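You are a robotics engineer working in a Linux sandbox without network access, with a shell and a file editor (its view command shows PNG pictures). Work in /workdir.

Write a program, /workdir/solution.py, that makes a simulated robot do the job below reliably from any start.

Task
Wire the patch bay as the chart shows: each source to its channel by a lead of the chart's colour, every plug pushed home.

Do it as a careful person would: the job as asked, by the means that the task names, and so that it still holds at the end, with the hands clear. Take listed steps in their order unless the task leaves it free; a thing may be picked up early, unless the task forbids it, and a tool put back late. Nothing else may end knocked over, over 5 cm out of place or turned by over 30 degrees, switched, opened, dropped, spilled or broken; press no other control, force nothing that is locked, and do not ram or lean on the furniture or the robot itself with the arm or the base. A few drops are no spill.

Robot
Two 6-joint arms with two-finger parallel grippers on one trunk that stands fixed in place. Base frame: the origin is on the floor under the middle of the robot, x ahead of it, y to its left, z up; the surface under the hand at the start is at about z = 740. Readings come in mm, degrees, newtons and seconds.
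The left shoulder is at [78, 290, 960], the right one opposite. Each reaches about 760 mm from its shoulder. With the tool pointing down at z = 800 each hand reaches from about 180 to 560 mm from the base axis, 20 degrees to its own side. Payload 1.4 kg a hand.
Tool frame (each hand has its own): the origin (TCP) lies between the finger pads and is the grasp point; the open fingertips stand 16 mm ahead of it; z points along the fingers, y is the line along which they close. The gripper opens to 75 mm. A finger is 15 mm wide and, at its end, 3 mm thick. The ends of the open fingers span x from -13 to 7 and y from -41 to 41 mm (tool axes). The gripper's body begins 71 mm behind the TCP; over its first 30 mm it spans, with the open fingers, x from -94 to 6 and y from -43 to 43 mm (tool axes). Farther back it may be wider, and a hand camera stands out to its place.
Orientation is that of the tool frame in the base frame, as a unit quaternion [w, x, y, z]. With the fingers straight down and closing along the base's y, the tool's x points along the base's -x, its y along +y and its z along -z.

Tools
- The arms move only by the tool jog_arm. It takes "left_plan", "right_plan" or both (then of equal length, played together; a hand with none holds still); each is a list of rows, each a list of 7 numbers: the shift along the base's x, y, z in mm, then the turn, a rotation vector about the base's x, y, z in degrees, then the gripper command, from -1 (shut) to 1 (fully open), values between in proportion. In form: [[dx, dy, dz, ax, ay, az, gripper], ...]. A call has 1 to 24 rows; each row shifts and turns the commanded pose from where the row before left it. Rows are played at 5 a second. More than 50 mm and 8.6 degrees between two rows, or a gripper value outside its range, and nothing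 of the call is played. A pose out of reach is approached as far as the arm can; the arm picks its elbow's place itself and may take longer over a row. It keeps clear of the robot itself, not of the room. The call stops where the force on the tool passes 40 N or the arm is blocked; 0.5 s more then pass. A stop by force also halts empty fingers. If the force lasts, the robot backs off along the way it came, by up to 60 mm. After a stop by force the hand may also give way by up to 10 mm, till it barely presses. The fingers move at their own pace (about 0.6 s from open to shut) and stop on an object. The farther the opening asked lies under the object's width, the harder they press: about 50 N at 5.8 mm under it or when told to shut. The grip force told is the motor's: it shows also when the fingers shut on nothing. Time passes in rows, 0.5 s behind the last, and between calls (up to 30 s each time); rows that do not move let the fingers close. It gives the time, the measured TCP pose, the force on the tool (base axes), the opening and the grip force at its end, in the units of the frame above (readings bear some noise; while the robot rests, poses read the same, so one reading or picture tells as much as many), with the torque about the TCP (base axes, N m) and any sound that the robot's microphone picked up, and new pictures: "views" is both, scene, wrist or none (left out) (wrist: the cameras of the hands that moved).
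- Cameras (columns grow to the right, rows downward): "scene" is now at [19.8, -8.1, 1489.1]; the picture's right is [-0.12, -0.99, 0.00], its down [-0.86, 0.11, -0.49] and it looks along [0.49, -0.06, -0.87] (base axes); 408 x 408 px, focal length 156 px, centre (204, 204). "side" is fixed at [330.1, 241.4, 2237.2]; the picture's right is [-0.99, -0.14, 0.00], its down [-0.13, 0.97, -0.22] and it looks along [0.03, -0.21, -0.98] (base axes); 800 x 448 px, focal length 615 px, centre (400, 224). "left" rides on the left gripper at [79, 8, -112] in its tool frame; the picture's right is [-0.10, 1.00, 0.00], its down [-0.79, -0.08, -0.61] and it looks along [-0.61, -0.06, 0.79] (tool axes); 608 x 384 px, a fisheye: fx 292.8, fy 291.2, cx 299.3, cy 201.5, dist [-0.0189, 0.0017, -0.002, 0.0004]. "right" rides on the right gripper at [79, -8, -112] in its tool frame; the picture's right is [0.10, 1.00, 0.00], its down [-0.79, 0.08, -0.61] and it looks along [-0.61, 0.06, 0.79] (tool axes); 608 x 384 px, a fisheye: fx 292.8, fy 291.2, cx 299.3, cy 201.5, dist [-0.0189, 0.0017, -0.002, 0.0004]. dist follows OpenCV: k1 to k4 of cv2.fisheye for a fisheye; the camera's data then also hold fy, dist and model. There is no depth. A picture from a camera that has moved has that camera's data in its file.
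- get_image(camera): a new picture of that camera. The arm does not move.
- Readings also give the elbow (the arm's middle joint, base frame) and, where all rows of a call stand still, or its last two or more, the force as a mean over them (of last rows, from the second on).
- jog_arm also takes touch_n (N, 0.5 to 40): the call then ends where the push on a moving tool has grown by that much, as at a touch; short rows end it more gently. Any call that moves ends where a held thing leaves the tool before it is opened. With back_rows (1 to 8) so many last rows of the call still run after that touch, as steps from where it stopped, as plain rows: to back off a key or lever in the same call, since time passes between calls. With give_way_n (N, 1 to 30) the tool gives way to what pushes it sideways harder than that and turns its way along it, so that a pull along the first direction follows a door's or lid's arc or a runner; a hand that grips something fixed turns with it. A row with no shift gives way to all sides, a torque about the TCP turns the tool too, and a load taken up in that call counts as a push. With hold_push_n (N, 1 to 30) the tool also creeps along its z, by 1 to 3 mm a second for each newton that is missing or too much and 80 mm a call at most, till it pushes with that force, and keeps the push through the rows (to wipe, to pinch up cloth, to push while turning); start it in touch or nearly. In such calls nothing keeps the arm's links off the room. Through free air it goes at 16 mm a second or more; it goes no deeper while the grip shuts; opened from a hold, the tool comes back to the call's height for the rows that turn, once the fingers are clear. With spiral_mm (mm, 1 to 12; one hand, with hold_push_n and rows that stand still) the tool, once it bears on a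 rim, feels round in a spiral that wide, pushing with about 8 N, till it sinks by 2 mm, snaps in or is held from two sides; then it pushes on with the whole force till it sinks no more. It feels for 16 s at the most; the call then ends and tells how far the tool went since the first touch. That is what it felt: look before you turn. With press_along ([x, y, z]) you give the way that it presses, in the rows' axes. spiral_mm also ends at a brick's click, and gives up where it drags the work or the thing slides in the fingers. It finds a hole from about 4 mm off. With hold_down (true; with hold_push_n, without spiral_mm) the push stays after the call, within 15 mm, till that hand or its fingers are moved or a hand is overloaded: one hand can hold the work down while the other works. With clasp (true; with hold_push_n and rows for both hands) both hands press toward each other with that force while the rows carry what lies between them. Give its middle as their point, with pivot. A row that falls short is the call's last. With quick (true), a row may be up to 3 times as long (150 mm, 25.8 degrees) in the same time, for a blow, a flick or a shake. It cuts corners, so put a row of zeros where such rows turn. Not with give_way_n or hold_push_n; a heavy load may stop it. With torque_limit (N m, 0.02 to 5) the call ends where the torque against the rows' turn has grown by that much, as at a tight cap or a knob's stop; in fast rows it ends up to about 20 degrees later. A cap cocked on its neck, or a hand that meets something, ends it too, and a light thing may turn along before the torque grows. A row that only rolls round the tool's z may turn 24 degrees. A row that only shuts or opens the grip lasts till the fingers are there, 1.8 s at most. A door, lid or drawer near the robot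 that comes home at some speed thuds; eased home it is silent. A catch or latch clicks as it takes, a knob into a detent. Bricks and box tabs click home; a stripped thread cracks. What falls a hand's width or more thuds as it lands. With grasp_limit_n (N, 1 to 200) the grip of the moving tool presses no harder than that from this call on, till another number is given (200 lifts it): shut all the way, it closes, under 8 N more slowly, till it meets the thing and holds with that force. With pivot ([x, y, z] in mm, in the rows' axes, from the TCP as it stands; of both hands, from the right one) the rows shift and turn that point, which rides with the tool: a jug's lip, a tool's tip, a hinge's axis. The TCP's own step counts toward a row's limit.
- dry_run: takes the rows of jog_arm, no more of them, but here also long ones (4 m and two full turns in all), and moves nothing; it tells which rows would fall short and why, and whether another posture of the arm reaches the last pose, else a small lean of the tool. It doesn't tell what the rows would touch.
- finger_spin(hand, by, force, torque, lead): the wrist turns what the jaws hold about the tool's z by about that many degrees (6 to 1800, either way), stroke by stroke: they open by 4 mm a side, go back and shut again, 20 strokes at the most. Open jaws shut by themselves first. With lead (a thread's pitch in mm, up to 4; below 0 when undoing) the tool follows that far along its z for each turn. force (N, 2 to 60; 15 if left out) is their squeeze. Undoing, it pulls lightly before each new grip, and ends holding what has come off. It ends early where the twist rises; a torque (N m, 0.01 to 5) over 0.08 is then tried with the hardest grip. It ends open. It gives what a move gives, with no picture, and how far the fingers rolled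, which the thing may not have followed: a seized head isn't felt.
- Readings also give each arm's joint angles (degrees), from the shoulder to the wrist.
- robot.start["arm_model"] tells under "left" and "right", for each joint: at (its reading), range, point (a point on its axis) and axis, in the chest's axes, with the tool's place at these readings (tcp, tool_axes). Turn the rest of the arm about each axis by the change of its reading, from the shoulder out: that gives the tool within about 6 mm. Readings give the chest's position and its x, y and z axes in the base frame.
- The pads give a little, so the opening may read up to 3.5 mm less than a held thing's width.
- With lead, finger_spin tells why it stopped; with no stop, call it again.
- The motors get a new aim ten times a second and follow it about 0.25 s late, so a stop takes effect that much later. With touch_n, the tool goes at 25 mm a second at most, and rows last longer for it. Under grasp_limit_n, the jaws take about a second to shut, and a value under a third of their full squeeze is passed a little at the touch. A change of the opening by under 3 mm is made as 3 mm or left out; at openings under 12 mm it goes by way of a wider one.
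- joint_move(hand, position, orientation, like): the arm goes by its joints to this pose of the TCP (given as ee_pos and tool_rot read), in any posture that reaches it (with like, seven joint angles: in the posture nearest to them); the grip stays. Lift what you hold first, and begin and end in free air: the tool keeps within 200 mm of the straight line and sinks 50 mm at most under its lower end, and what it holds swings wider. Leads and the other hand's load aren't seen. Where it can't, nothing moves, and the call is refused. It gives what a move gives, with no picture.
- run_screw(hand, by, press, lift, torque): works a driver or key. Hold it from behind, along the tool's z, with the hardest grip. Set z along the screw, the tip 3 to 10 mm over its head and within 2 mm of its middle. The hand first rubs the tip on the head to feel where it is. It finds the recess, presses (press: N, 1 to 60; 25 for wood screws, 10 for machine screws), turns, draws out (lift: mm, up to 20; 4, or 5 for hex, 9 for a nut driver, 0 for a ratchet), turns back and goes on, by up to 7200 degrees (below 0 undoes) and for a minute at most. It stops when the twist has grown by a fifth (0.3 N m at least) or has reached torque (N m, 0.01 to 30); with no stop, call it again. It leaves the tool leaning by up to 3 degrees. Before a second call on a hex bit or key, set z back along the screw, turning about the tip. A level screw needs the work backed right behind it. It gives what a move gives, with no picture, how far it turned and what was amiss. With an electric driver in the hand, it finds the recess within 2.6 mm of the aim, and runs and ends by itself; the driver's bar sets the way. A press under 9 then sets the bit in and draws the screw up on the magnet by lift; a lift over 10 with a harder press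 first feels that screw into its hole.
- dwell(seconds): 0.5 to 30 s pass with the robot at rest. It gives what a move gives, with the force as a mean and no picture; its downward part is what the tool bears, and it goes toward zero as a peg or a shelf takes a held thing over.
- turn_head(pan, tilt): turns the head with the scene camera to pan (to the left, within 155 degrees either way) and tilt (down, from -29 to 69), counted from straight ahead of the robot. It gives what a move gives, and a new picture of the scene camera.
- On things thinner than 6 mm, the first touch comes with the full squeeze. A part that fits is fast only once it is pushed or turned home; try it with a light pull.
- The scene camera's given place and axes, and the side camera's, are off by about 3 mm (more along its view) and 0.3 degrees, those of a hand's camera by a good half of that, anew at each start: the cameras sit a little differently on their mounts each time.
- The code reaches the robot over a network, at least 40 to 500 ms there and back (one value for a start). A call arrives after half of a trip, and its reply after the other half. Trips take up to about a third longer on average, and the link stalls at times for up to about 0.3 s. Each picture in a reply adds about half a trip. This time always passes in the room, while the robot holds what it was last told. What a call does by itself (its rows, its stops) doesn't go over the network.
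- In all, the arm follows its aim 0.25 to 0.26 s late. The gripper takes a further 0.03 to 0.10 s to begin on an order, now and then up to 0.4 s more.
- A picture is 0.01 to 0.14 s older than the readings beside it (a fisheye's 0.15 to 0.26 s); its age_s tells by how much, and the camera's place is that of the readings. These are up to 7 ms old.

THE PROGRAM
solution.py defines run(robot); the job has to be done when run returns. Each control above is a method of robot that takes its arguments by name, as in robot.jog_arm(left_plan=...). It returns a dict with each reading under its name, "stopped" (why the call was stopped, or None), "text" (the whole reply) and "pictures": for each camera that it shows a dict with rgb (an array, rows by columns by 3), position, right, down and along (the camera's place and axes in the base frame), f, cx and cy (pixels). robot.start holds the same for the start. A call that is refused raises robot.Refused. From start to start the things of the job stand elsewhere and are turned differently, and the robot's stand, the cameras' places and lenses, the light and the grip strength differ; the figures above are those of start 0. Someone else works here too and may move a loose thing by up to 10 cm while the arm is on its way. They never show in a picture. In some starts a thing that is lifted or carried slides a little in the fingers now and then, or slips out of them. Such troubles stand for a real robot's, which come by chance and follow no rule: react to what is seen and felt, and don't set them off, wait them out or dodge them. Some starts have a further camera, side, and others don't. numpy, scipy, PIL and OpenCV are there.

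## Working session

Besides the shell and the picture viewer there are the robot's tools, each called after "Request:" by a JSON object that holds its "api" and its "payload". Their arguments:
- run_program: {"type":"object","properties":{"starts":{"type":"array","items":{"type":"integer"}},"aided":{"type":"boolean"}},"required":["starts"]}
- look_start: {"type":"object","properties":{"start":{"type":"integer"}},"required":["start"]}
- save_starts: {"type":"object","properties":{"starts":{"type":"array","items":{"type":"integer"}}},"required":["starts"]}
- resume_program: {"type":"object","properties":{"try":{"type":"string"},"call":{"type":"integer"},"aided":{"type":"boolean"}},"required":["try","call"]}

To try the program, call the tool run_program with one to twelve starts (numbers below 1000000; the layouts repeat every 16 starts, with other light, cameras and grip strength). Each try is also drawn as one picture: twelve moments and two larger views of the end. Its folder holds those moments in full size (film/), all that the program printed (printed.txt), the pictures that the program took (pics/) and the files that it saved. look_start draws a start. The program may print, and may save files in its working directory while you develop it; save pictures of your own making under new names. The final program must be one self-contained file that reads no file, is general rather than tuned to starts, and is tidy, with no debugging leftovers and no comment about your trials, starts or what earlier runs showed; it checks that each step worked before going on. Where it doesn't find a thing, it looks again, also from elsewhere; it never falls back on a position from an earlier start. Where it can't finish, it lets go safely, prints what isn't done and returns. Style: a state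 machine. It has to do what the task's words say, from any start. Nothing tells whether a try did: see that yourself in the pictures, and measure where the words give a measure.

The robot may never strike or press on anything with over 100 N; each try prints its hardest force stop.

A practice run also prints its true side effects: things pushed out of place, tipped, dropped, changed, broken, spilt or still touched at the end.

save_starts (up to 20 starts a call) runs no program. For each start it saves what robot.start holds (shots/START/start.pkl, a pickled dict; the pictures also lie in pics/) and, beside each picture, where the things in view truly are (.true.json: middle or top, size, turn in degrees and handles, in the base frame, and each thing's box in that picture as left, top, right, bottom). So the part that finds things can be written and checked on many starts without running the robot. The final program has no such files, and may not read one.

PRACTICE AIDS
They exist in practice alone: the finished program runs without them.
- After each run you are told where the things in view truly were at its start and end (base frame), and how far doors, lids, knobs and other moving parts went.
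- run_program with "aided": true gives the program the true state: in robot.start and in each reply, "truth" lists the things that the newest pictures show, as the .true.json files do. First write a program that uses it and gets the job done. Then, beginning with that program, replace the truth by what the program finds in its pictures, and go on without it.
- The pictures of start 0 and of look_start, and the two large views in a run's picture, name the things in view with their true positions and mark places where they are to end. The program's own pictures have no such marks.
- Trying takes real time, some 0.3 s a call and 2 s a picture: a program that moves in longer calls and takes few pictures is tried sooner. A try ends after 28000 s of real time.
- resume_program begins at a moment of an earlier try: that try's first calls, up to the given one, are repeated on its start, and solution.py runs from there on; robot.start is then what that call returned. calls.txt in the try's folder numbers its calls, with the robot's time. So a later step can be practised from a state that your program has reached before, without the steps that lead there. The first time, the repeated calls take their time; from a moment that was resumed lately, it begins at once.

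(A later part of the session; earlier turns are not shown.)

```bash
cd /workdir && cat src/j_plan.py
```

```text
# ---------------------------------------------------------------------------
# Planning
# ---------------------------------------------------------------------------

Hold = collections.namedtuple("Hold", "cost arm plug grip")     # without a grip, the lead has to be shifted first
Move = collections.namedtuple("Move", "cost lead stance hold landing")
NO_HOLD = Hold(np.inf, None, None, None)
NO_MOVE = Move(np.inf, None, None, None, None)


def cheapest(options, default=None):
    return min(options, key=lambda option: option[0], default=default)


def nearness(a, b, reach):
    """From 0, for sets of points that keep `reach` apart as seen from above, to 1 where they touch."""
    return 1 - cdist(a[:, :2], b[:, :2]).min(initial=reach) / reach


def clash(new, old):
    """What it costs to lay one lead where another lies: plugs get buried, lie on cords or can be mixed up."""
    plugs, others = new.plug_points, old.plug_points
    if not old.plugs:
        return 16 * nearness(plugs, old.cord, 70) ** 2      # fingers that reach under a finished wire catch it
    return (12 * nearness(new.points, others, 36) + 8 * nearness(plugs, old.cord, 55) ** 2
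            + 3 * nearness(new.cord, old.cord, 25) + 2 * (new.colour == old.colour) * nearness(plugs, others, 90))


class Planner(Fitter):
    """Chooses the next move.

    One lead is wired at a time: while its first plug goes in, the other is laid on a free part of
    the table, to be picked up next. A plug in a source's jack bars the straight way to the channel
    beneath, which the hand then reaches leaning to a side where the sources are still empty.
    """

    # Rolls of the hand, what they cost, and how many sources on that side they need empty at a channel.
    ROLLS = ((0, 0.0, 0), (22, 0.4, 1), (-22, 0.4, 1), (47, 1.2, 2), (-47, 1.2, 2))
    # Landings of the free plug: its x, its y from the first jack, its yaw, and how far its cord then draws it back.
    LANDINGS = ((-112, 200, 62, 56), (-124, 105, 60, -22))
    SHIFT_COST = 7.0
    LAYING_COST = 2.0
    LANDING_SCATTER = 45.0          # how far from its aim a hanging plug may come down

    def __init__(self, robot):
        super().__init__(robot)
        self.chart = []
        self.dropped = set()        # wires that have been given up
        self.table = None           # the corners of the part of the table where things can safely lie
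        self.failed_holds = []
        self.failed_stances = collections.Counter()
        self.known_stances = {}

    def wires_with(self, plugs):
        """The wires that have so many of their plugs in."""
        return [wire for wire in self.chart
                if sum(jack in self.filled for jack in wire.jacks) == plugs and wire not in self.dropped]

    def wire_of(self, jack):
        return next(wire for wire in self.chart if jack in wire.jacks)

    def others(self, lead=None):
        """The leads that lie about besides one; the finished wires count as one lead."""
        loops = np.vstack([NOWHERE] + [self.loop(wire).cord for wire in self.wires_with(2)])
        return [other for other in self.leads if other is not lead] + [Lead(None, [], loops)]

    def loose(self, colour):
        """The loose leads of a colour, the surest first."""
        leads = [lead for lead in self.leads if lead.colour == colour and lead.jack is None]
        return sorted((lead for lead in leads if len(lead.plugs) == 2 or lead.plugs[0].quality > 0.7 and len(lead.cord) > 8),
                      key=lambda lead: -sum(plug.quality for plug in lead.plugs))

    def wanted(self, colour):
        return sum(wire.colour == colour for wire in self.wires_with(0))

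    def note_table(self):
        """The table stands square to the robot, and reaches at least as far as the leads on it."""
        corners = self.bay([(x, y, 0) for x in (-150, BAY_DEPTH) for y in (-BAY_LENGTH / 2, BAY_LENGTH / 2)])
        seen = np.vstack([corners] + [lead.points for lead in self.leads if len(lead.plugs) == 2])
        self.table = np.array([np.minimum(seen.min(0) + 25, corners.min(0)), np.maximum(seen.max(0) - 25, corners.max(0))])[:, :2]

    def brink(self, points, margin=0.0):
        """What it costs to lay points beyond where the table is known to be, or within a margin of that."""
        inside = np.clip(points[:, :2], self.table[0] + margin, self.table[1] - margin)
        return (np.abs(points[:, :2] - inside).max() / 16) ** 2

    # -- what the arms can do

    def try_stance(self, arm, jack, roll, cost, neighbours):
        """The stance with a roll at a jack, or None if the arm can't take it while the other holds the bay."""
        column, side, empty = jack % COLUMNS, int(np.sign(roll)), set()
        if jack >= COLUMNS:
            empty = {column + side * step for step in range(int(neighbours > 1), neighbours + 1)} & set(range(COLUMNS))
        stance = Stance(cost, arm, jack, roll, frozenset(empty))
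        poses = [self.at_jack(USUAL_HOLD, stance, depth, self.bay) for depth in (-22, 30, 12)]
        room = min(map(arm.room, poses + [self.over_jack(USUAL_HOLD, stance)]))
        spare = arm.room(self.at_jack(USUAL_HOLD, stance, 45, self.bay))        # a sagging arm has further to reach
        if min(room, spare) < 1 or not self.hold_pose(arm.fellow, jack, poses[-1]):
            return None
        joints = arm.chain.solve(poses[-1])
        aim = joints + arm.give(joints, 24 * self.bay.axes[:, 0], poses[-1](USUAL_HOLD.tip))
        if np.any((aim < arm.chain.low + 3) | (aim > arm.chain.high - 3)):
            return None
        cost += 2 * max(1 - room / 10, 0) + 3 * max(1 - spare / 18, 0)
        if neighbours > 1 and jack >= COLUMNS:
            cost += 0.8 * (side * (self.wire_of(column).jacks[1] - jack) > 0)       # the cord from above runs that way
        return stance._replace(cost=cost)

    def stances(self, jack, filled):
        """The stances at a jack that are open while some jacks are filled, best first."""
        key = (jack, self.bay)
        if key not in self.known_stances:
            tried = (self.try_stance(arm, jack, *roll) for arm in self.arms for roll in self.ROLLS)
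            self.known_stances[key] = list(filter(None, tried))
        return sorted((stance._replace(cost=stance.cost + 1.5 * self.failed_stances[stance[1:]])
                       for stance in self.known_stances[key] if stance.empty.isdisjoint(filled)), key=lambda stance: stance.cost)

    def surroundings(self, plug):
        """Points of the other plugs and the cords round a plug."""
        parts = [NOWHERE]
        for lead in self.others():
            parts.append(lead.cord[np.linalg.norm(lead.cord - plug.boot, axis=1) > 25] if plug in lead.plugs else lead.cord)
            parts += [np.linspace(other.boot, other.tip, 12) + side * np.cross(UP, other.axis)
                      for other in lead.plugs if other is not plug for side in (-5, 5)]
        points = np.vstack(parts)
        return points[np.linalg.norm((points - plug.centre)[:, :2], axis=1) < 70]

    def best_hold(self, arm, plug, grips, around=NOWHERE):
        """The best of some grips for a plug on the table."""
        best = NO_HOLD
        for grip in grips:
            if grip.cost >= best.cost:
                break
            pose = grip.on(plug)
            room = arm.room(pose)
            if room < 2 or arm.room(self.hover(pose)) < 0 or self.hand_clearance(pose) < 6:
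                continue
            cost = grip.cost + max(1 - room / 10, 0) + 2 * np.clip(1 - finger_clearance(plug, grip, around) / 6, 0, 1.5)
            cost += sum(0.7 + 1.5 * (old.grip is grip) for old in self.failed_holds if old.arm is arm and old.plug.gap(plug) < 25)
            best = cheapest([best, Hold(cost, arm, plug, grip)])
        return best

    def plugging_hold(self, arm, plug, around=NOWHERE):
        """The best way for an arm to take a plug so that it can be plugged in."""
        across = np.clip((100 - arm.side * plug.centre[1]) / 50, 0, 6)
        failed = sum(old.arm is arm and old.grip is None and old.plug.gap(plug) < 60 for old in self.failed_holds)
        shift = Hold(self.SHIFT_COST + across + 4 * failed, arm, plug, None)
        return cheapest([self.best_hold(arm, plug, PLUGGING_GRIPS, around), shift])

    def holds(self, lead):
        """The best holds on a loose lead for each arm and side of the landing; the cord's bend should face that side."""
        holds = collections.defaultdict(lambda: NO_HOLD if lead.plugs else Hold(self.SHIFT_COST, None, None, None))
        for (plug, other), arm in itertools.product(zip(lead.plugs, lead.plugs[::-1]), self.arms):
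            hold, bend = self.plugging_hold(arm, plug, self.surroundings(plug)), np.cross(plug.axis, other.centre - plug.centre)[2]
            for side in (1, -1):
                cost = hold.cost + (side * bend <= 0) + 2 * (other is plug)
                holds[arm, side] = cheapest([holds[arm, side], hold._replace(cost=cost)])
        return holds

    # -- the order of work

    def second_move(self, lead):
        """The move that brings the free plug of a lead in a jack to its own jack."""
        plug, jack = lead.plugs[0], sum(self.wire_of(lead.jack).jacks) - lead.jack
        holds = {arm: self.plugging_hold(arm, plug, self.surroundings(plug)) for arm in self.arms}
        return cheapest((Move(stance.cost + holds[stance.arm].cost, lead, stance, holds[stance.arm], None)
                         for stance in self.stances(jack, self.filled)), NO_MOVE)

    def first_move(self):
        """The move that begins the cheapest order of all the wires that are left."""
        stock = []
        for colour in COLOURS:
            known = self.loose(colour)
            known = known[:max(sum(len(lead.plugs) == 2 for lead in known), self.wanted(colour))]
            stock += known + [Lead(colour, []) for _ in range(self.wanted(colour) - len(known))]
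        holds, loops = {lead: self.holds(lead) for lead in stock}, {wire: self.loop(wire) for wire in self.chart}

        @functools.cache
        def landing(jack, side, shape):
            """A landing, the arms that can make it, what it costs each arm to pick up, and how it clashes."""
            (x, y, yaw, drawn), wire = shape, self.wire_of(jack)
            y = JACKS[jack, 1] + side * y
            x += np.interp(abs(y), (BAY_LENGTH / 2 - 30, BAY_LENGTH / 2 + 30), (0, 22))     # further from the table's edge
            plug = Plug(wire.colour, self.bay([x, y, PLUG_RADIUS]), self.bay.axes @ heading(side * yaw))
            lying = [Plug(plug.colour, plug.centre - (drawn + swing) * plug.axis, heading(plug.yaw + side * swing))
                     for swing in (-12, 4, 20)]
            half = self.half_plugged(jack, lying[1])
            picks = {arm: self.brink(half.plug_points) + np.mean([self.plugging_hold(arm, each).cost for each in lying]) for arm in self.arms}
            clashes = {lead: max(clash(half, lead), clash(loops[wire], lead)) for lead in stock}
            clashes.update({other: clash(half, loops[other]) for other in self.chart})
            return plug, [arm for arm in self.arms if self.hanging(arm, USUAL_HOLD, plug.tip, 35)], picks, clashes

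        stances = functools.cache(self.stances)

        @functools.cache
        def routes(wires):
            """The ways to do one of the wires that are left, whichever lead is used."""
            done = [wire for wire in self.chart if wire not in wires and wire not in self.dropped]
            filled, found = frozenset(self.filled).union(*(wire.jacks for wire in done)), []
            for wire, order, side, shape in itertools.product(wires, (1, -1), (1, -1), self.LANDINGS):
                first, second = wire.jacks[::order]
                plug, able, picks, clashes = landing(first, side, shape)
                cost = min((stance.cost + picks[stance.arm] for stance in stances(second, filled | {first})), default=np.inf)
                best = {stance.arm: stance for stance in stances(first, filled)[::-1] if stance.arm in able}
                if best and cost < np.inf:
                    found.append((cost + sum(clashes[other] for other in done), wire, side, plug, clashes, best.values()))
            return found

        @functools.cache
        def plan(wires, leads):
            best = NO_MOVE if wires else NO_MOVE._replace(cost=0.0)
            for cost, wire, side, plug, clashes, options in routes(wires):
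                cost += sum(map(clashes.get, leads))
                for lead in leads:
                    if lead.colour == wire.colour:
                        rest = cost - clashes[lead] + plan(wires - {wire}, leads - {lead}).cost
                        for stance in options:
                            hold = holds[lead][stance.arm, side]
                            if rest + stance.cost + hold.cost < best.cost:
                                best = Move(rest + stance.cost + hold.cost, lead, stance, hold, plug)
            return best

        return plan(frozenset(self.wires_with(0)), frozenset(stock))

    # -- shifting a lead to where it can be taken

    def places(self, lead, taken, taker):
        """Places for the plug by which a lead is taken, best first, at which an arm can then pick it up well."""
        others, places = self.others(lead), []
        points = [(x, y) for x in (-135, -115, -95) for y in range(-420, 421, 30)]
        points += [(x, side * y) for x in range(-60, 141, 40) for y in range(270, 421, 30) for side in (1, -1)]
        for (x, y), yaw in itertools.product(points, range(-120, 121, 15)):
            plug = Plug(lead.colour, self.bay([x, y, PLUG_RADIUS]), self.bay.axes @ heading(yaw))
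            pose = PLUGGING_GRIPS[0].on(plug)
            room = min(taker.room(pose), taker.room(self.hover(pose)))
            if room > 3 and self.hand_clearance(pose) > 12:
                cost = sum(clash(Lead(lead.colour, [plug]), other) for other in others)
                places.append((cost + 2 * max(1 - room / 15, 0) + plug.gap(taken) / 400, plug))
        return sorted(places, key=lambda place: place[0])

    def layouts(self, lead, taken, plug):
        """The ways in which a lead can lie when the plug by which it is taken has come to a place, and what they cost.

        Its other end stays where it is if the cord allows that; a loose lead can also be laid down anew.
        """
        ends = [jack_plug(self.bay, lead.jack, lead.colour)] if lead.jack is not None else lead.plugs
        for end in ends:
            if (end is not taken and np.linalg.norm(plug.boot - 60 * plug.axis - end.boot + 60 * end.axis) < 140
                    and not nearness(*(Lead(lead.colour, [each]).points for each in (plug, end)), 28)):
                laid = Lead(lead.colour, [plug], cord_between(plug, end), lead.jack)
                yield self.brink(laid.points if lead.jack is None else laid.plug_points), laid
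        for bend in range(-180, 181, 30) if lead.jack is None else ():
            cord, last = bow_behind(plug, bend)
            swept = np.vstack([cord, np.linspace(plug.boot, last.tip, 12)])
            if box_clearance(self.bay.inverse(swept), self.obstacles()).min() > 25:
                brink = 2 * self.brink(cord) + 4 * self.brink(np.array([last.boot, last.tip]), self.LANDING_SCATTER)
                yield self.LAYING_COST + abs(bend) / 500 + brink, Lead(lead.colour, [plug, last], cord)

    def best_layout(self, arm, held, lead, taken, places):
        """The best layout that an arm can give a lead with a plug held so, and what it costs."""
        others, best = self.others(lead), (np.inf, None)
        for cost, plug in itertools.takewhile(lambda place: place[0] < best[0], places):
            pose = pose_for(held, plug)
            if min(arm.room(pose), arm.room(pose.nudged(45 * UP))) < 3 or self.hand_clearance(pose) < 12:
                continue
            for extra, laid in self.layouts(lead, taken, plug):
                total = cost + extra + 4 * (len(laid.plugs) == 2 and held.axis @ USUAL_HOLD.axis < 0)       # held backward
                if total < best[0] and all(self.hanging(arm, held, last.tip, 35) for last in laid.plugs[1:]):
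                    best = cheapest([best, (total + 0.3 * sum(clash(other, laid) for other in others), laid)])
        return best

    def hold_for_shift(self, move):
        """The best way to take a lead so that it can be laid down again within better reach."""
        holds = []
        for plug in move.lead.plugs:
            places = self.places(move.lead, plug, move.stance.arm)
            for arm, flipped in itertools.product(self.arms, (False, True)):
                grips = [grip for grip in PLAIN_GRIPS if (abs(grip.swing) > 90) == flipped]
                hold = self.best_hold(arm, plug, grips, self.surroundings(plug))
                if hold.grip:
                    cost, _ = self.best_layout(arm, hold.grip.held(plug.colour), move.lead, plug, places)
                    holds.append(hold._replace(cost=hold.cost + cost))
        return cheapest(holds, NO_HOLD)
```

```bash
cd /workdir && cat src/k_job.py
```

```text
# ---------------------------------------------------------------------------
# The job, as a state machine
# ---------------------------------------------------------------------------

State = enum.Enum("State", "FIND_BAY READ_CHART SEARCH PLAN PICK CARRY SHIFT ENTER SEAT CHECK REGRIP "
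                           "INSPECT RECOVER FINISH FIND_MATE UNPLUG UNHOOK SHOVE")


class Job(Planner):
    """Each state is a method that does one step, checks it and names the next state."""

    PLUGGED = (State.SEAT, State.CHECK, State.SHOVE, State.REGRIP, State.UNPLUG)    # the hand is at a plug in a jack
    HANDLING = (State.PICK, State.CARRY, State.SHIFT, State.ENTER) + PLUGGED
    MOST_SETBACKS = 70
    MOST_TRIES = 12                 # moves toward one jack
    # Places in the bay's frame from which the table is searched: first these, then those of the next row.
    SEARCH_POINTS = (((-110, -80), (-130, -320), (20, -340), (170, -340), (-110, 110), (-130, 320), (20, 340), (170, 340)),
                     ((-60, -440), (100, -450), (260, -320), (-170, -180), (-170, 200), (-60, 480), (100, 480), (260, 340)))

    def __init__(self, robot):
        super().__init__(robot)
        self.state = State.FIND_BAY
        self.failed_state = None
        self.setbacks = 0
        self.counts = collections.Counter()
        self.current = None         # the move that is under way
        self.shifting = False
        self.mates = {}             # where the free plug of a lead in a jack is expected
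        self.arm = self.right
        self.stance = None          # how the jack that is being worked on is reached

    def run(self):
        while self.state is not State.FINISH:
            try:
                self.state = getattr(self, self.state.name.lower() + "_state")()
            except (Setback, self.arm.robot.Refused) as setback:
                print(f"{self.state.name}: {setback}")
                self.setbacks += 1
                if self.state not in (State.RECOVER, State.UNHOOK):
                    self.failed_state = self.state
                self.state = State.UNHOOK if isinstance(setback, Snag) else State.RECOVER
                if self.setbacks >= self.MOST_SETBACKS + 10:
                    self.state = State.FINISH
        self.finish()

    def again(self, *what):
        """Count one more try at something."""
        self.counts[what] += 1
        return self.counts[what]

    # -- getting to know the place

    def find_bay_state(self):
        if self.again("bay") > 4:
            return State.FINISH
        self.find_bay()
        self.calibrate()
        return State.READ_CHART

    def read_chart_state(self):
        if self.again("chart") > 3:
            return State.FINISH
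        readings = []
        for view in self.chart_views():
            chart = read_chart(view, self.bay)
            if chart is not None and chart in readings:
                self.chart = chart
                return State.SEARCH
            readings.append(chart)
        raise Setback("no two pictures of the chart gave the same reading")

    def all_found(self):
        return all(sum(len(lead.plugs) == 2 for lead in self.loose(colour)) >= self.wanted(colour) for colour in COLOURS)

    def search_state(self):
        """Look over the table, and again at every plug that was seen without its fellow."""
        turn_by = (0, 35, -35)[(self.again("search") - 1) % 3]
        for points in self.SEARCH_POINTS:
            for x, y in points:
                if self.all_found():
                    break
                self.survey(self.bay([x, y, 0]), yaw=turn_by)
            for lead in sorted(self.leads, key=lambda lead: -lead.plugs[0].quality):
                for yaw in (turn_by, turn_by + 40):
                    if lead in self.leads and lead.jack is None and len(lead.plugs) == 1 and not self.all_found():
                        self.survey(lead.plugs[0].boot - 25 * lead.plugs[0].axis, yaw=yaw)
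        if self.table is None:
            self.note_table()
        return State.PLAN

    @property
    def lone_jack(self):
        """The filled jack of a wire that has only one of its plugs in, if there is one."""
        return next((jack for wire in self.wires_with(1) for jack in wire.jacks if jack in self.filled), None)

    def find_mate_state(self):
        """Find the free plug of the lead that is in a jack: a plug of its colour that wasn't lying there before."""
        jack = self.lone_jack
        colour, anchor = self.filled[jack], jack_plug(self.bay, jack, self.filled[jack])
        expected = self.mates.get(jack, self.bay([self.LANE, JACKS[jack, 1], 0]))
        self.leads = [lead for lead in self.leads if lead.jack != jack]
        before = list(self.leads)
        lane = [self.bay([self.LANE, JACKS[jack, 1] + y, 0]) for y in (0, 200, -200)]
        lane.sort(key=lambda point: np.linalg.norm(point - expected))
        for yaw, point in [(0, expected), (35, expected), (-35, expected)] + list(itertools.product((0, 35, -35), lane)):
            self.survey(point, self.arm if yaw == 0 else None, yaw)
            found = []
            for lead in self.leads:
                for plug in lead.plugs:
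                    if (lead.jack is None and lead.colour == colour and plug.gap(anchor) < CORD_LENGTH + 50
                            and not any(old.has(plug) and len(old.plugs) + (old.jack is not None) == 2 for old in before)):
                        doubt = np.linalg.norm(plug.centre - expected) / 100 + 4 * (1 - plug.quality) + 2 * (len(lead.plugs) - 1)
                        found.append((doubt, lead, plug))
            doubt, lead, plug = cheapest(found, (np.inf, None, None))
            if doubt < (2.2 if point is expected else 4.5):
                self.leads = [old for old in self.leads if old is not lead] + [self.half_plugged(jack, plug)]
                return State.PLAN
        print(f"FIND_MATE: the other plug of the lead in {jack_name(jack)} doesn't show")
        return State.UNPLUG

    # -- choosing

    def plan_state(self):
        jack = self.lone_jack
        wires = self.wires_with(0) if jack is None else [self.wire_of(jack)]
        if not wires or self.setbacks >= self.MOST_SETBACKS:
            return State.INSPECT
        halves = [lead for lead in self.leads if lead.jack == jack is not None]
        if jack is not None and not halves:
            return State.FIND_MATE
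        move = self.second_move(halves[0]) if halves else self.first_move()
        if move.lead is None:
            self.dropped.add(min(wires, key=lambda wire: len(self.stances(wire.jacks[1], self.filled))))
            return State.PLAN
        tries = self.again("move", move.stance.jack)
        if tries > self.MOST_TRIES:
            self.dropped.add(self.wire_of(move.stance.jack))
            return State.PLAN
        if halves and tries > self.MOST_TRIES // 2 and not self.counts["unplug", jack]:
            return State.UNPLUG
        if not move.lead.plugs:
            self.again("move", move.stance.jack)
            return State.SEARCH
        self.shifting, self.failed_state = move.hold.grip is None, None
        self.current = move._replace(hold=self.hold_for_shift(move)) if self.shifting else move
        if np.isinf(self.current.hold.cost):
            self.failed_holds.append(move.hold)
            self.forget(move.lead)
            return State.PLAN
        self.arm, self.stance = self.current.hold.arm, move.stance
        return State.PICK

    def forget(self, lead, point=None):
        """Drop what is known of a lead, and look for it where it was or near a point."""
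        self.leads = [other for other in self.leads if other is not lead]
        self.look_for(lead.jack, lead.plug_points.mean(0) if point is None else point)

    def look_for(self, jack, point):
        """Look near a point for a loose lead, or note to look there for the free plug of the lead in a jack."""
        if jack in self.filled:
            self.mates[jack] = point
            return
        for yaw in (0, 35):
            self.survey(point, yaw=yaw)
            if self.all_found():
                break

    # -- moving a plug

    def pick_state(self):
        lead, (_, arm, plug, grip) = self.current.lead, self.current.hold
        raised = nearness(Lead(plug.colour, [plug]).points, self.surroundings(plug), 9) > 0
        self.travel(arm, self.hover(grip.on(plug)), look=True, opening=grip.opening)
        for reach in (18, 9, 9):
            found = self.see_lying(arm, plug, raised, reach)
            surprise = found.gap(plug) + abs(wrap(found.yaw - plug.yaw))
            plug.centre, plug.axis = found.centre, found.axis
            if min(arm.room(grip.on(plug)), arm.room(self.hover(grip.on(plug))) + 1) < arm.LAST_ROOM + 1.5:
                return State.PLAN
            if surprise < 18:
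                break
            arm.move(self.hover(grip.on(plug)), look=True)
        self.pick(arm, plug, grip)
        self.leads = [other for other in self.leads if other is not lead]
        if self.shifting:
            return State.SHIFT
        slid = abs((arm.held.centre - USUAL_HOLD.centre) @ USUAL_HOLD.axis)
        if bite(arm.held) < 1.2 or slid > 8.5 or arm.held.axis @ USUAL_HOLD.axis < np.cos(np.radians(13)):
            raise Setback(f"the {plug.colour} plug sits badly in the fingers")
        return State.CARRY

    def carry_state(self):
        arm, move = self.arm, self.current
        end = self.over_jack(arm.held, move.stance)
        if move.lead.jack is None:
            self.current = move._replace(lead=Lead(move.lead.colour, [move.hold.plug]))
            self.carry(arm, move.lead.points.mean(0), move.landing.tip)
            self.lay(arm, move.landing, end, look=True)
            self.mates[move.stance.jack] = move.landing.centre
        else:
            self.bring(arm, end, look=True)
        return State.ENTER

    def shift_state(self):
        """Lay the held lead down where the arm that is to plug it in can take it well."""
        arm, (_, lead, stance, hold, _) = self.arm, self.current
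        _, laid = self.best_layout(arm, arm.held, lead, hold.plug, self.places(lead, hold.plug, stance.arm))
        if laid is None:
            raise Setback("there is no place to lay the lead")
        above = pose_for(arm.held, laid.plugs[0]).nudged(45 * UP)
        if len(laid.plugs) == 2:
            spot, landing = laid.plugs
            self.carry(arm, lead.points.mean(0) if len(lead.cord) else arm.pose(arm.held.boot), landing.tip)
            arc = above.nudged(0.25 * (landing.boot - spot.boot) + 105 * UP)    # slack cord could arch over the hand's camera
            self.lay(arm, landing, arc, above, rest=0)
        else:
            self.bring(arm, above, rest=0)
        self.put_down(arm, laid.plugs[0])
        self.leads = [other for other in self.leads if other is not lead]
        if lead.jack is None:
            self.survey(laid.points.mean(0))
        self.look_for(lead.jack, laid.plugs[0].centre)
        return State.PLAN

    # -- plugging in

    def enter_state(self):
        self.enter(self.stance)
        return State.SEAT

    def seat_state(self):
        self.seat(self.stance, self.counts["seat", self.stance.jack])
        return State.CHECK

    def check_state(self):
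        """Let go and see whether the plug is home: from the side if there is doubt, else as the hand last saw it."""
        stance, depth = self.stance, None
        arm, jack, wire = stance.arm, stance.jack, self.wire_of(stance.jack)
        if arm.held is not None:
            self.release(stance)
            self.see_bay(arm, anew=True)
            depth = self.depth_seen(arm.view, jack, wire.colour)
        if stance.roll or not depth or depth < self.SURE_DEPTH:
            for aside in (110, -110, 45, -45):
                self.view_jack(stance, aside)
                seen = self.depth_seen(arm.view, jack, wire.colour)
                if seen is not None:
                    depth = seen
                    break
        if depth == 0:
            self.filled.pop(jack, None)
            print(f"CHECK: {jack_name(jack)} is empty")
            self.look_for(sum(wire.jacks) - jack, self.bay([-80, JACKS[jack, 1], 0]))
            return State.PLAN
        self.filled[jack], self.depths[jack] = wire.colour, depth or self.depths[jack]
        if self.depths[jack] < self.SURE_DEPTH and self.again("seat", jack) <= (7 if self.depths[jack] < self.HOME_DEPTH else 3):
            return State.SHOVE if self.counts["seat", jack] % 2 else State.REGRIP
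        return State.PLAN

    def shove_state(self):
        self.shove(self.stance, self.counts["seat", self.stance.jack])
        return State.CHECK

    def regrip_state(self):
        self.regrip(self.stance)
        return State.SEAT

    def unplug_state(self):
        """Pull out a plug whose fellow can't be found or taken, so that its lead can be laid down anew."""
        jack = self.lone_jack
        colour, stances = self.filled[jack], self.stances(jack, self.filled)
        if not stances or self.again("unplug", jack) > 2:
            self.dropped.add(self.wire_of(jack))
            return State.PLAN
        self.stance = stance = stances[0]
        self.arm = stance.arm
        self.regrip(stance)
        self.pull(stance)
        self.back_off(stance)
        del self.filled[jack]
        self.leads = [lead for lead in self.leads if lead.jack != jack]
        plug = self.arm.held.moved(self.arm.pose)
        self.current = Move(0.0, Lead(colour, [plug]), stance, Hold(0.0, self.arm, plug, PLUGGING_GRIPS[0]), None)
        return State.SHIFT

    def inspect_state(self):
        """Look at all the plugs once more, and go back to any that doesn't seem to be home."""
        if self.again("inspect") > 4:
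            return State.FINISH
        readings = collections.defaultdict(list)
        for column in range(0, COLUMNS, 2):
            for stance in self.stances(column, ())[:1]:
                self.view_jack(stance)
                for jack, colour in self.filled.items():
                    depth = self.depth_seen(stance.arm.view, jack, colour) if abs(jack % COLUMNS - column) <= 3 else None
                    if depth is not None:
                        readings[jack].append(depth)
        middles = {jack: sorted(depths)[len(depths) // 2] for jack, depths in readings.items() if len(depths) > 1}
        for jack, depth in middles.items():
            if depth < max(self.HOME_DEPTH, np.median(list(middles.values())) - 1.5):
                if depth < self.HOME_DEPTH - 1.5:
                    self.depths[jack] = depth
                for stance in self.stances(jack, self.filled)[:1]:
                    if self.again("revisit", jack) <= 2:
                        self.arm, self.stance = stance.arm, stance
                        return State.CHECK
        return State.FINISH

    # -- setbacks and the end

    def unhook_state(self):
        """A hand that caught a cord is back down where it did so: let go, and slide the fingers out from under it."""
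        arm = next(arm for arm in self.arms if arm.trail)
        self.counts["move", self.stance.jack] += 2
        arm.held = None
        arm.grip(30.0)
        swerve = (0, 25, -25)[self.again("unhook") % 3 - 1]
        arm.follow(arm.pose.nudged(arm.pose.axes @ [0, swerve, -80]), speed=15)
        return State.RECOVER

    def recover_state(self):
        """Get the hands free of whatever they bear on, and go on from what is true now."""
        arm, failed = self.arm, self.failed_state
        if failed not in self.HANDLING:
            return failed
        if self.holder is not None:
            self.let_go_bay()
        else:
            arm.relax()
        if failed in self.PLUGGED:
            self.release(self.stance)
            return State.CHECK
        move, holding = self.current, arm.held is not None and arm.width > 9
        jack = move.stance.jack
        self.failed_holds.append(move.hold)
        if holding and failed is State.ENTER:
            self.failed_stances[move.stance[1:]] += 1
            self.back_off(move.stance)
            if self.again("enter", jack) % 2:
                arm.move(self.over_jack(arm.held, move.stance), look=True)
                return State.ENTER
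        if holding and failed is not State.SHIFT:
            return State.SHIFT
        if holding and self.again("drop", self.counts["move", jack], jack) <= 2:
            self.drop_gently(arm)
        where = arm.pose(move.hold.grip.held("red").boot) * [1, 1, 0] + TABLE_Z * UP
        arm.held = None
        arm.grip(max(arm.opening, 26.0))
        arm.follow(arm.pose.nudged(max(TABLE_Z + 120 - arm.pose.origin[2], 0) * UP), speed=20, rest=0)
        self.forget(move.lead, None if failed is State.PICK else where)
        return State.PLAN

    def drop_gently(self, arm):
        """Lower the held plug to the table in the lane, and let go."""
        y = self.bay.inverse(arm.pose.origin)[1]
        for yaw in sorted(range(-180, 180, 20), key=lambda yaw: abs(wrap(yaw - yaw_of(arm.pose.axes @ arm.held.axis)))):
            spot = Plug(arm.held.colour, self.bay([self.LANE, y, PLUG_RADIUS]), heading(yaw))
            pose = pose_for(arm.held, spot)
            if arm.room(pose) > 0 and self.hand_clearance(pose) > 6:
                return self.put_down(arm, spot)

    def finish(self):
        """Leave both hands clear, and tell what isn't done."""
        for arm in self.arms:
            try:
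                arm.relax()
                if arm.held is not None and self.failed_state in self.PLUGGED:
                    self.release(self.stance)
                elif arm.held is not None:
                    self.drop_gently(arm)
                self.step_aside(arm)
            except (Setback, arm.robot.Refused) as setback:
                print(f"FINISH: {setback}")
        faults = [] if self.chart else ["the bay and its chart couldn't be read"]
        for wire in self.chart:
            for jack in wire.jacks:
                if jack not in self.filled:
                    faults.append(f"{jack_name(jack)} lacks its {wire.colour} plug")
                elif self.depths[jack] < self.HOME_DEPTH:
                    faults.append(f"the plug in {jack_name(jack)} isn't home")
        print("Not done: " + "; ".join(faults) if faults else "The bay is wired as the chart shows.")


def run(robot):
    Job(robot).run()
```

```bash
cd /workdir && cat src/i_fitter.py
```

```text
# ---------------------------------------------------------------------------
# Handling the leads
# ---------------------------------------------------------------------------

# How an arm stands to a jack: its roll about the plug, and the jacks that must be empty for that.
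Stance = collections.namedtuple("Stance", "cost arm jack roll empty")


class Fitter(Cell):
    """Picks plugs up, carries and lays their leads, and pushes them into the jacks."""

    LANE = -125.0                   # bay x along which leads are carried and laid
    HOME_DEPTH = 28.0               # a pin that shows less deep than this isn't home
    SURE_DEPTH = 29.2               # and one that shows deeper than this is
    PUSHES = ((16.0, 2.5), (21.0, 2.5), (24.0, 3.5), (26.0, 1.5), (28.0, 2.5))      # force and wiggle
    PULLS = (8.0, 12.0, 16.0, 20.0, 24.0, 28.0, 32.0)
    HOLD_FORCE = 28.0
    NUDGES = ((0, 0.5), (0, 2.2), (0, -1), (2.2, 0.5), (-2.2, 0.5), (0, -2.5))      # aims at a jack: leftward and up

    def __init__(self, robot):
        super().__init__(robot)
        self.seen_bay = self.bay    # as the working hand's last picture shows it
        self.holder = None          # the arm that is at the bay's top
        self.depths = {}            # how deep each plug was last seen in its jack

    # -- picking up and putting down

    @staticmethod
    def hover(pose):
        return pose.nudged(45 * UP + 10 * np.cross(pose.axes[:, 1], UP))

    @staticmethod
    def see_lying(arm, plug, raised, reach):
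        """From over it, find a plug within reach of where it is thought to lie: on the table, or raised on cords."""
        guess = Plug(plug.colour, [*plug.centre[:2], TABLE_Z + PLUG_RADIUS + 2 * raised], heading(plug.yaw))
        shifts = np.arange(-reach, reach + 1, 1.5)
        found = fit_plug(arm.view, guess, np.cross(UP, guess.axis), (14, 14, 1.2 + 2 * raised, 14, 1.5 + 3 * raised),
                         (shifts[::2], shifts, (0,), (-14, -7, 0, 7, 14), (0,)))
        if found.quality < 0.55:
            raise Setback(f"the {plug.colour} plug isn't where it was")
        return found

    @staticmethod
    def shut_at(arm, pose, grip):
        """Come down to a pose with the fingers' ends on the table, and shut them."""
        above = pose.nudged(15 * UP)
        for _ in range(2):
            arm.settle(above, -UP, run=10, rest=0)
            if np.linalg.norm((arm.pose.origin - above.origin)[:2]) < 4:
                break
        arm.move(pose.nudged(-2 * UP), speed=12, rest=0)
        arm.press(-2.0 * UP, arm.pose([7, 0, 16]), rows=2, rest=0)
        arm.grip(0.0, look=True)
        if grip.askew and arm.width > 13.2:
            arm.grip(arm.width + 8)
            arm.grip(0.0, look=True)
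        if not 10.0 < arm.width < 14.5:
            arm.grip(grip.opening)
            raise Setback("the fingers didn't close on the plug alone")

    def pick(self, arm, plug, grip):
        """Take a plug from the table, anew if it sits too far forward or back in the fingers, and lift it a little."""
        pose, arm.gripped = grip.on(plug), grip.held(plug.colour)
        forward = pose.axes @ arm.gripped.axis
        pose = pose.nudged(2 * forward)
        for allowed in (5.5, 7.0, np.inf):
            self.shut_at(arm, pose, grip)
            found = self.fit_held(arm)
            slid = (found.centre - arm.gripped.centre) @ arm.gripped.axis
            if found.quality < 0.5 or abs(slid) < allowed or arm.room(pose.nudged(slid * forward)) < arm.LAST_ROOM + 1:
                break
            arm.grip(grip.opening)
            arm.follow(pose.nudged(18 * UP), speed=15, rest=0)
            pose = pose.nudged(slid * forward)
        arm.held, arm.trail = arm.gripped, [arm.reading]
        arm.follow(self.hover(pose), speed=20, look=True)
        self.see_held(arm)

    @staticmethod
    def fit_held(arm):
        """The plug between the fingers in the newest picture; a fit far from the last one has to be clearly better."""
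        meant, last, across = arm.gripped, arm.held or arm.gripped, np.array([0.0, 1.0, 0.0])
        axes = np.array([meant.axis, across, np.cross(meant.axis, across)])
        as_before = np.concatenate([axes @ (last.centre - meant.centre), np.degrees(axes[1:] @ last.axis)])[:, None]
        anywhere = ((-6, 0, 6, 12), np.arange(-4, 5), np.arange(-7, 8), (0,), np.arange(-15, 16, 3))
        fits = [(fit_plug(arm.view.placed(arm.mount), meant, across, (3, 3, 3, 0.7, 7), search), favour)
                for search, favour in ((as_before, 0.12 * (last is not meant)), (anywhere, 0.0))]
        return max(fits, key=lambda fit: fit[0].quality + fit[1] - 2.6 * (fit[0].axis @ axes[2]) ** 2)[0]

    def see_held(self, arm):
        """Find the plug between the fingers in the newest picture."""
        found = self.fit_held(arm)
        if arm.width < 9 or found.quality < 0.33:
            raise Setback(f"the {found.colour} plug doesn't show between the fingers")
        arm.held = found

    def put_down(self, arm, spot):
        """Set the held plug on the table and let go."""
        pose, arm.trail = pose_for(arm.held, spot), []
        arm.move(pose.nudged(25 * UP), pose.nudged(-3 * UP), speed=15, rest=0)
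        arm.held, arm.trail = None, [arm.reading]
        arm.play([arm.reading], rest=0)
        arm.grip(26.0)
        arm.follow(pose.nudged(45 * UP), speed=25, rest=0)

    # -- carrying

    def hanging(self, arm, held, point, height):
        """A pose in which the lead's other plug hangs with its tip at a height over a point, or None."""
        for tilt in (55, 42, 68, 30):
            axes = attitude(arm.radial(point), tilt)
            pose = Frame(point * [1, 1, 0] + (TABLE_Z + height) * UP - hanging_tip(held, axes), axes)
            if arm.room(pose) > 0 and self.hand_clearance(pose) > 20:
                return pose
        return None

    def carry(self, arm, start, goal):
        """Lift the held lead clear of the table and take it round the bay to hang still over a point."""
        x, y, _ = self.bay.inverse(start)
        first = np.array([min(x, 20), y if x < -40 else np.sign(y) * max(abs(y), BAY_LENGTH / 2 + 80), 0])
        last = self.bay.inverse(goal)
        corners = [first]
        if abs(first[1] - last[1]) > 60:
            corners += [[min(self.LANE, first[0]), first[1], 0]] + [[self.LANE, last[1], 0]] * int(last[0] > -40)
        corners = self.bay(corners + [last])
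        poses = [arm.pose.nudged(max(TABLE_Z + 130 - arm.pose.origin[2], 0) * UP)]
        for a, b in zip(corners, corners[1:]):
            for point in np.linspace(a, b, int(np.linalg.norm(b - a) / 70) + 2)[:-1]:
                poses += list(filter(None, (self.hanging(arm, arm.held, point, height) for height in (110, 80, 50, 20, -10))))[:1]
        end = self.hanging(arm, arm.held, goal, 25)
        if end is None:
            raise Setback(f"the {arm.hand} arm can't lift the lead there")
        arm.move(*poses, end, speed=30, rest=15)

    @staticmethod
    def lay(arm, landing, *poses, **options):
        """Lower a hanging lead so that its other plug tips over into the landing; then go on through poses."""
        touching = arm.pose.nudged(-25 * UP)
        arm.move(touching, touching.nudged(-45 * landing.axis - 45 * UP), *poses, speed=18, **options)

    def bring(self, arm, end, **options):
        """Take a plug to a pose in a bow over what lies between, and clear of the plugs in their jacks."""
        x, y, z = self.bay.inverse((arm.pose.origin + end.origin) / 2)
        middle = self.bay([min(x, self.LANE + 10) if abs(y) < BAY_LENGTH / 2 + 50 else x, y, max(z, 110)])
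        arm.move(Frame(middle, attitude(*(angles_of(arm.pose.axes) + angles_of(end.axes)) / 2)), end, speed=22, **options)

    # -- plugging in

    def slant(self, stance):
        """The direction in which the hand stands off from the plug, as seen along the jack."""
        return self.bay.axes @ turn([stance.roll, 0, 0]) @ UP

    def at_jack(self, held, stance, depth, bay=None):
        """The pose in which a held plug's tip is so far in its jack."""
        return pose_for(held, jack_plug(bay or self.seen_bay, stance.jack, held.colour, depth), stance.roll)

    def over_jack(self, held, stance):
        """The pose from which the hand looks at the jack before it goes down to it."""
        offset = 60 * self.slant(stance)
        return self.at_jack(held, stance, -28, self.bay).nudged(offset + (135 - JACKS[stance.jack, 2] - offset[2]) * UP)

    def see_bay(self, arm, anew=False):
        """Find the bay in the newest picture: afresh, or close to where the last one showed it."""
        bay, count = self.panel.locate(arm.view, self.bay) if anew else self.panel.track(arm.view, self.seen_bay)
        if count < (9 if anew else 5):
            raise Setback("the bay's front doesn't show")
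        self.seen_bay = bay
        if anew and count >= 14 and gap(upright(bay), self.bay)[0] > 20:
            self.bay = upright(bay)

    def tip_place(self, arm, jack):
        """Where the held plug's tip is from the jack's mouth, in the bay's axes."""
        self.see_bay(arm)
        self.see_held(arm)
        return self.seen_bay.inverse(arm.pose(arm.held.tip)) - JACKS[jack]

    def enter(self, stance):
        """From over a jack, bring the pin into its mouth."""
        arm, jack = stance.arm, stance.jack
        self.see_bay(arm, anew=True)
        self.see_held(arm)
        lower = self.at_jack(arm.held, stance, -22)
        beside = lower.nudged(60 * self.slant(stance))
        arm.move(beside.nudged((arm.pose.origin[2] - beside.origin[2]) * UP), beside, lower, speed=20, look=True)
        self.see_bay(arm)
        bias = np.zeros(3)          # by how much the arm keeps missing
        for nudge in self.NUDGES:
            offset = np.array([0, *nudge])
            for attempt in range(5):
                pose = self.at_jack(arm.held, stance, -5).nudged(self.seen_bay.axes @ (offset - bias))
                arm.settle(pose, self.seen_bay.axes[:, 0], look=True)
                miss = self.tip_place(arm, jack) - offset - [-5, 0, 0]
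                askew = np.linalg.norm(np.cross(arm.pose.axes @ arm.held.axis, self.seen_bay.axes[:, 0]))
                if np.hypot(*miss[1:]) < 1.3 and abs(miss[0]) < 4 and askew < 0.04:
                    break
                if attempt:
                    bias = np.clip(bias + [0.3, 0.6, 0.6] * miss, -4, 4)
            inward = self.seen_bay.axes[:, 0]
            arm.play([arm.aim + step * arm.way(inward) for step in np.linspace(0, 10 - miss[0], 5)[1:]], rest=0)
            arm.press(6.0 * inward, arm.pose(arm.held.tip), advance=7, look=True)
            depth, *aside = self.tip_place(arm, jack)
            if depth > 7.5 and np.hypot(*aside) < 2.5:
                self.depths[jack] = depth
                return
            arm.relax(rest=0)
        raise Setback(f"the plug didn't find {jack_name(jack)}")

    def hold_pose(self, arm, jack, beside, berth=0.0):
        """A pose in which a hand can press on the bay's top while the other pushes from the pose `beside`, or None.

        The robot keeps its arms' aims apart, so these must be clear of each other as well as the arms.
        """
        pusher, options = arm.fellow, []
        pushing = pusher.chain.solve(beside)
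        give = pusher.give(pushing, 26 * self.bay.axes[:, 0])
        for y, yaw, tilt in itertools.product(np.linspace(-190, 190, 20), (-90, -65, -40), (10, 25, 40)):
            away = arm.side * (y - JACKS[jack, 1])
            if away > 0:
                options.append((abs(away - 110) / 100 + tilt / 60 + (yaw + 90) / 100, y, arm.side * yaw, tilt))
        for _, y, yaw, tilt in sorted(options):
            axes = self.bay.axes @ attitude(yaw, tilt)
            pose = Frame(self.bay([BAY_DEPTH / 2, y, BAY_HEIGHT]) - axes @ [0, 0, 17], axes)
            if arm.room(pose) > 2 and arm.room(pose.nudged(45 * UP)) > 0:
                joints = arm.chain.solve(pose)
                pressing = joints + arm.give(joints, -self.HOLD_FORCE * UP)
                if arm.distance(joints, pushing) > 12 and all(
                        arm.distance(pressing, pushing + share * give) > berth for share in (1.0, 0.65, 0.3)):
                    return pose
        return None

    def way_off(self, arm, pose):
        """Poses by which a hand leaves the bay's top, away from the other hand."""
        return [pose.nudged(40 * UP), pose.nudged(self.bay.axes @ [-30, arm.side * 110, 90])]

    def hold_bay(self, stance, tries=0):
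        """Press on the bay's top, so that it stays put while the other hand pushes; after vain tries, further from it."""
        arm, usual, berth = stance.arm.fellow, self.at_jack(USUAL_HOLD, stance, 12, self.bay), 20.0 * min(tries, 2)
        poses = (self.hold_pose(arm, stance.jack, beside, room)
                 for room in (berth, berth / 2, 0.0) for beside in (stance.arm.pose, usual))
        pose = next(filter(None, poses), None)
        if pose is None:
            raise Setback("no hand can hold the bay")
        self.aside.discard(arm.hand)
        self.holder = arm
        arm.move(*self.way_off(arm, pose)[::-1], opening=1.0)
        arm.trim(0.0, 3.5)
        arm.move(pose.nudged(-5 * UP), speed=15, rest=0)
        arm.press(-self.HOLD_FORCE * UP, arm.pose([0, 0, 17]), advance=1)

    def let_go_bay(self):
        """Stop pushing and take the holding hand away; where the robot finds it too close, that hand leans aside first."""
        arm = self.holder
        for last_try in (False, False, False, True):
            try:
                arm.fellow.relax()
                break
            except Setback:
                if last_try:
                    raise
                arm.play([arm.aim + 20 * arm.way(arm.side * self.bay.axes[:, 1])], rest=0)
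        arm.relax(rest=0)
        arm.move(*self.way_off(arm, arm.pose), self.rest_pose(arm), rest=0)
        self.holder = None
        self.aside.add(arm.hand)

    def seat(self, stance, tries):
        """Push the entered plug home, harder and harder, and once more when it seems to be there."""
        arm, jack, last = stance.arm, stance.jack, 0.0
        self.hold_bay(stance, tries)
        for force, wiggle in self.PUSHES:
            if last > self.HOME_DEPTH + 2:
                force, wiggle = min(force, 22.0), 2.5
            arm.press(force * self.seen_bay.axes[:, 0], arm.pose(arm.held.tip), advance=4, wiggle=wiggle, look=True)
            self.depths[jack] = depth = self.tip_place(arm, jack)[0]
            if last > self.HOME_DEPTH and (depth < last + 1.5 or depth > PIN_LENGTH + 3):
                break
            last = depth
        self.let_go_bay()

    def shove(self, stance, tries):
        """Push a plug by the rear of its body, with the fingers loose round its boot so that they can't cant it."""
        arm, depth = stance.arm, self.depths[stance.jack]
        self.reach_for(stance, REAR_HOLD, depth)
        arm.grip(2 * BOOT_RADII[0] + 0.5)
        arm.held, start = REAR_HOLD, arm.pose
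        self.hold_bay(stance, tries)
        direction = self.seen_bay.axes[:, 0] - 0.06 * self.slant(stance)
        for force in (6.0, 15.0, 20.0, 24.0 + tries):
            arm.press(force * direction, arm.pose(REAR_HOLD.boot), advance=4, wiggle=1.0 * (force > 10))
            if gap(start, arm.pose)[0] > PIN_LENGTH - depth + 32:
                raise Setback(f"the fingers slid off the plug in {jack_name(stance.jack)}")
        self.let_go_bay()

    def pull(self, stance):
        """Draw the held plug out of its jack, pulling a little upward so that the hand stays off the table."""
        arm, inward = stance.arm, self.seen_bay.axes[:, 0]
        self.hold_bay(stance)
        start = arm.pose(arm.held.tip)
        for force in self.PULLS:
            arm.press(force * (0.45 * UP - inward), start - 15 * inward, wiggle=2.5)
            if (start - arm.pose(arm.held.tip)) @ inward > 20:
                return self.let_go_bay()
        raise Setback(f"the plug doesn't come out of {jack_name(stance.jack)}")

    def back_off(self, stance):
        """Take the held plug out of the jack's mouth and clear of the other plugs."""
        arm, back = stance.arm, -self.bay.axes[:, 0]
        way = np.clip(self.seen_bay.inverse(arm.pose(arm.held.tip))[0] + 18, 0, 45)
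        arm.follow(arm.pose.nudged(way * back), arm.pose.nudged((way + 5) * back + 60 * self.slant(stance)), speed=15)

    def release(self, stance):
        """Let go of a plug in its jack and draw back to look at it."""
        arm, back, slant = stance.arm, -self.seen_bay.axes[:, 0], self.slant(stance)
        arm.held = None
        arm.grip(21.0)
        start = arm.pose
        arm.follow(*map(start.nudged, (14 * slant + 5 * back, 45 * slant + 20 * back, 50 * slant + 25 * (back + UP))),
                   speed=20, look=True)
        if gap(start, arm.pose)[0] < 30:
            raise Setback(f"the {arm.hand} hand didn't get clear of {jack_name(stance.jack)}")

    def depth_seen(self, view, jack, colour):
        """How deep a picture shows a plug in its jack: zero if the jack is empty, None if it doesn't show."""
        bay = self.seen_bay
        if jack in self.panel.matches(view, bay, 2, 0.97)[2]:
            return 0.0
        found = fit_plug(view, jack_plug(bay, jack, colour), bay.axes[:, 1], (12, 0.7, 0.7, 1.5, 1.5),
                         (np.arange(-24, 3, 2), (0,), (0,), (0,), (0,)))
        return float(bay.inverse(found.tip)[0]) if found.quality > 0.55 else None

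    def view_jack(self, stance, aside=0.0):
        """Look at a jack from over it; or with a level hand from so far to the left, else as far to the right."""
        arm, over = stance.arm, self.over_jack(USUAL_HOLD, stance)
        pose = self.over_jack(USUAL_HOLD, stance._replace(roll=0)) if aside else over
        poses = (pose.nudged(self.bay.axes @ [-10, y, 15]) for y in (aside, -aside))
        self.travel(arm, next((pose for pose in poses if arm.room(pose) > 0), over), look=True, opening=21.0)
        self.see_bay(arm, anew=True)

    def reach_for(self, stance, held, depth):
        """Bring the open fingers down to a plug that is so far in its jack."""
        arm, slant = stance.arm, self.slant(stance)
        self.view_jack(stance)
        pose = self.at_jack(held, stance, depth)
        arm.move(pose.nudged(55 * slant), speed=20, rest=0, opening=24.0)
        arm.settle(pose.nudged(25 * slant), -slant, look=True)
        self.see_bay(arm)
        arm.settle(self.at_jack(held, stance, depth), -slant, run=15)

    def regrip(self, stance):
        """Take hold again of a plug that is in its jack."""
        arm, held = stance.arm, PLUGGING_GRIPS[0].held(self.filled[stance.jack])
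        self.reach_for(stance, held, self.depths[stance.jack] - 2)
        arm.grip(0.0, look=True)
        arm.gripped = arm.held = held
        self.tip_place(arm, stance.jack)
```

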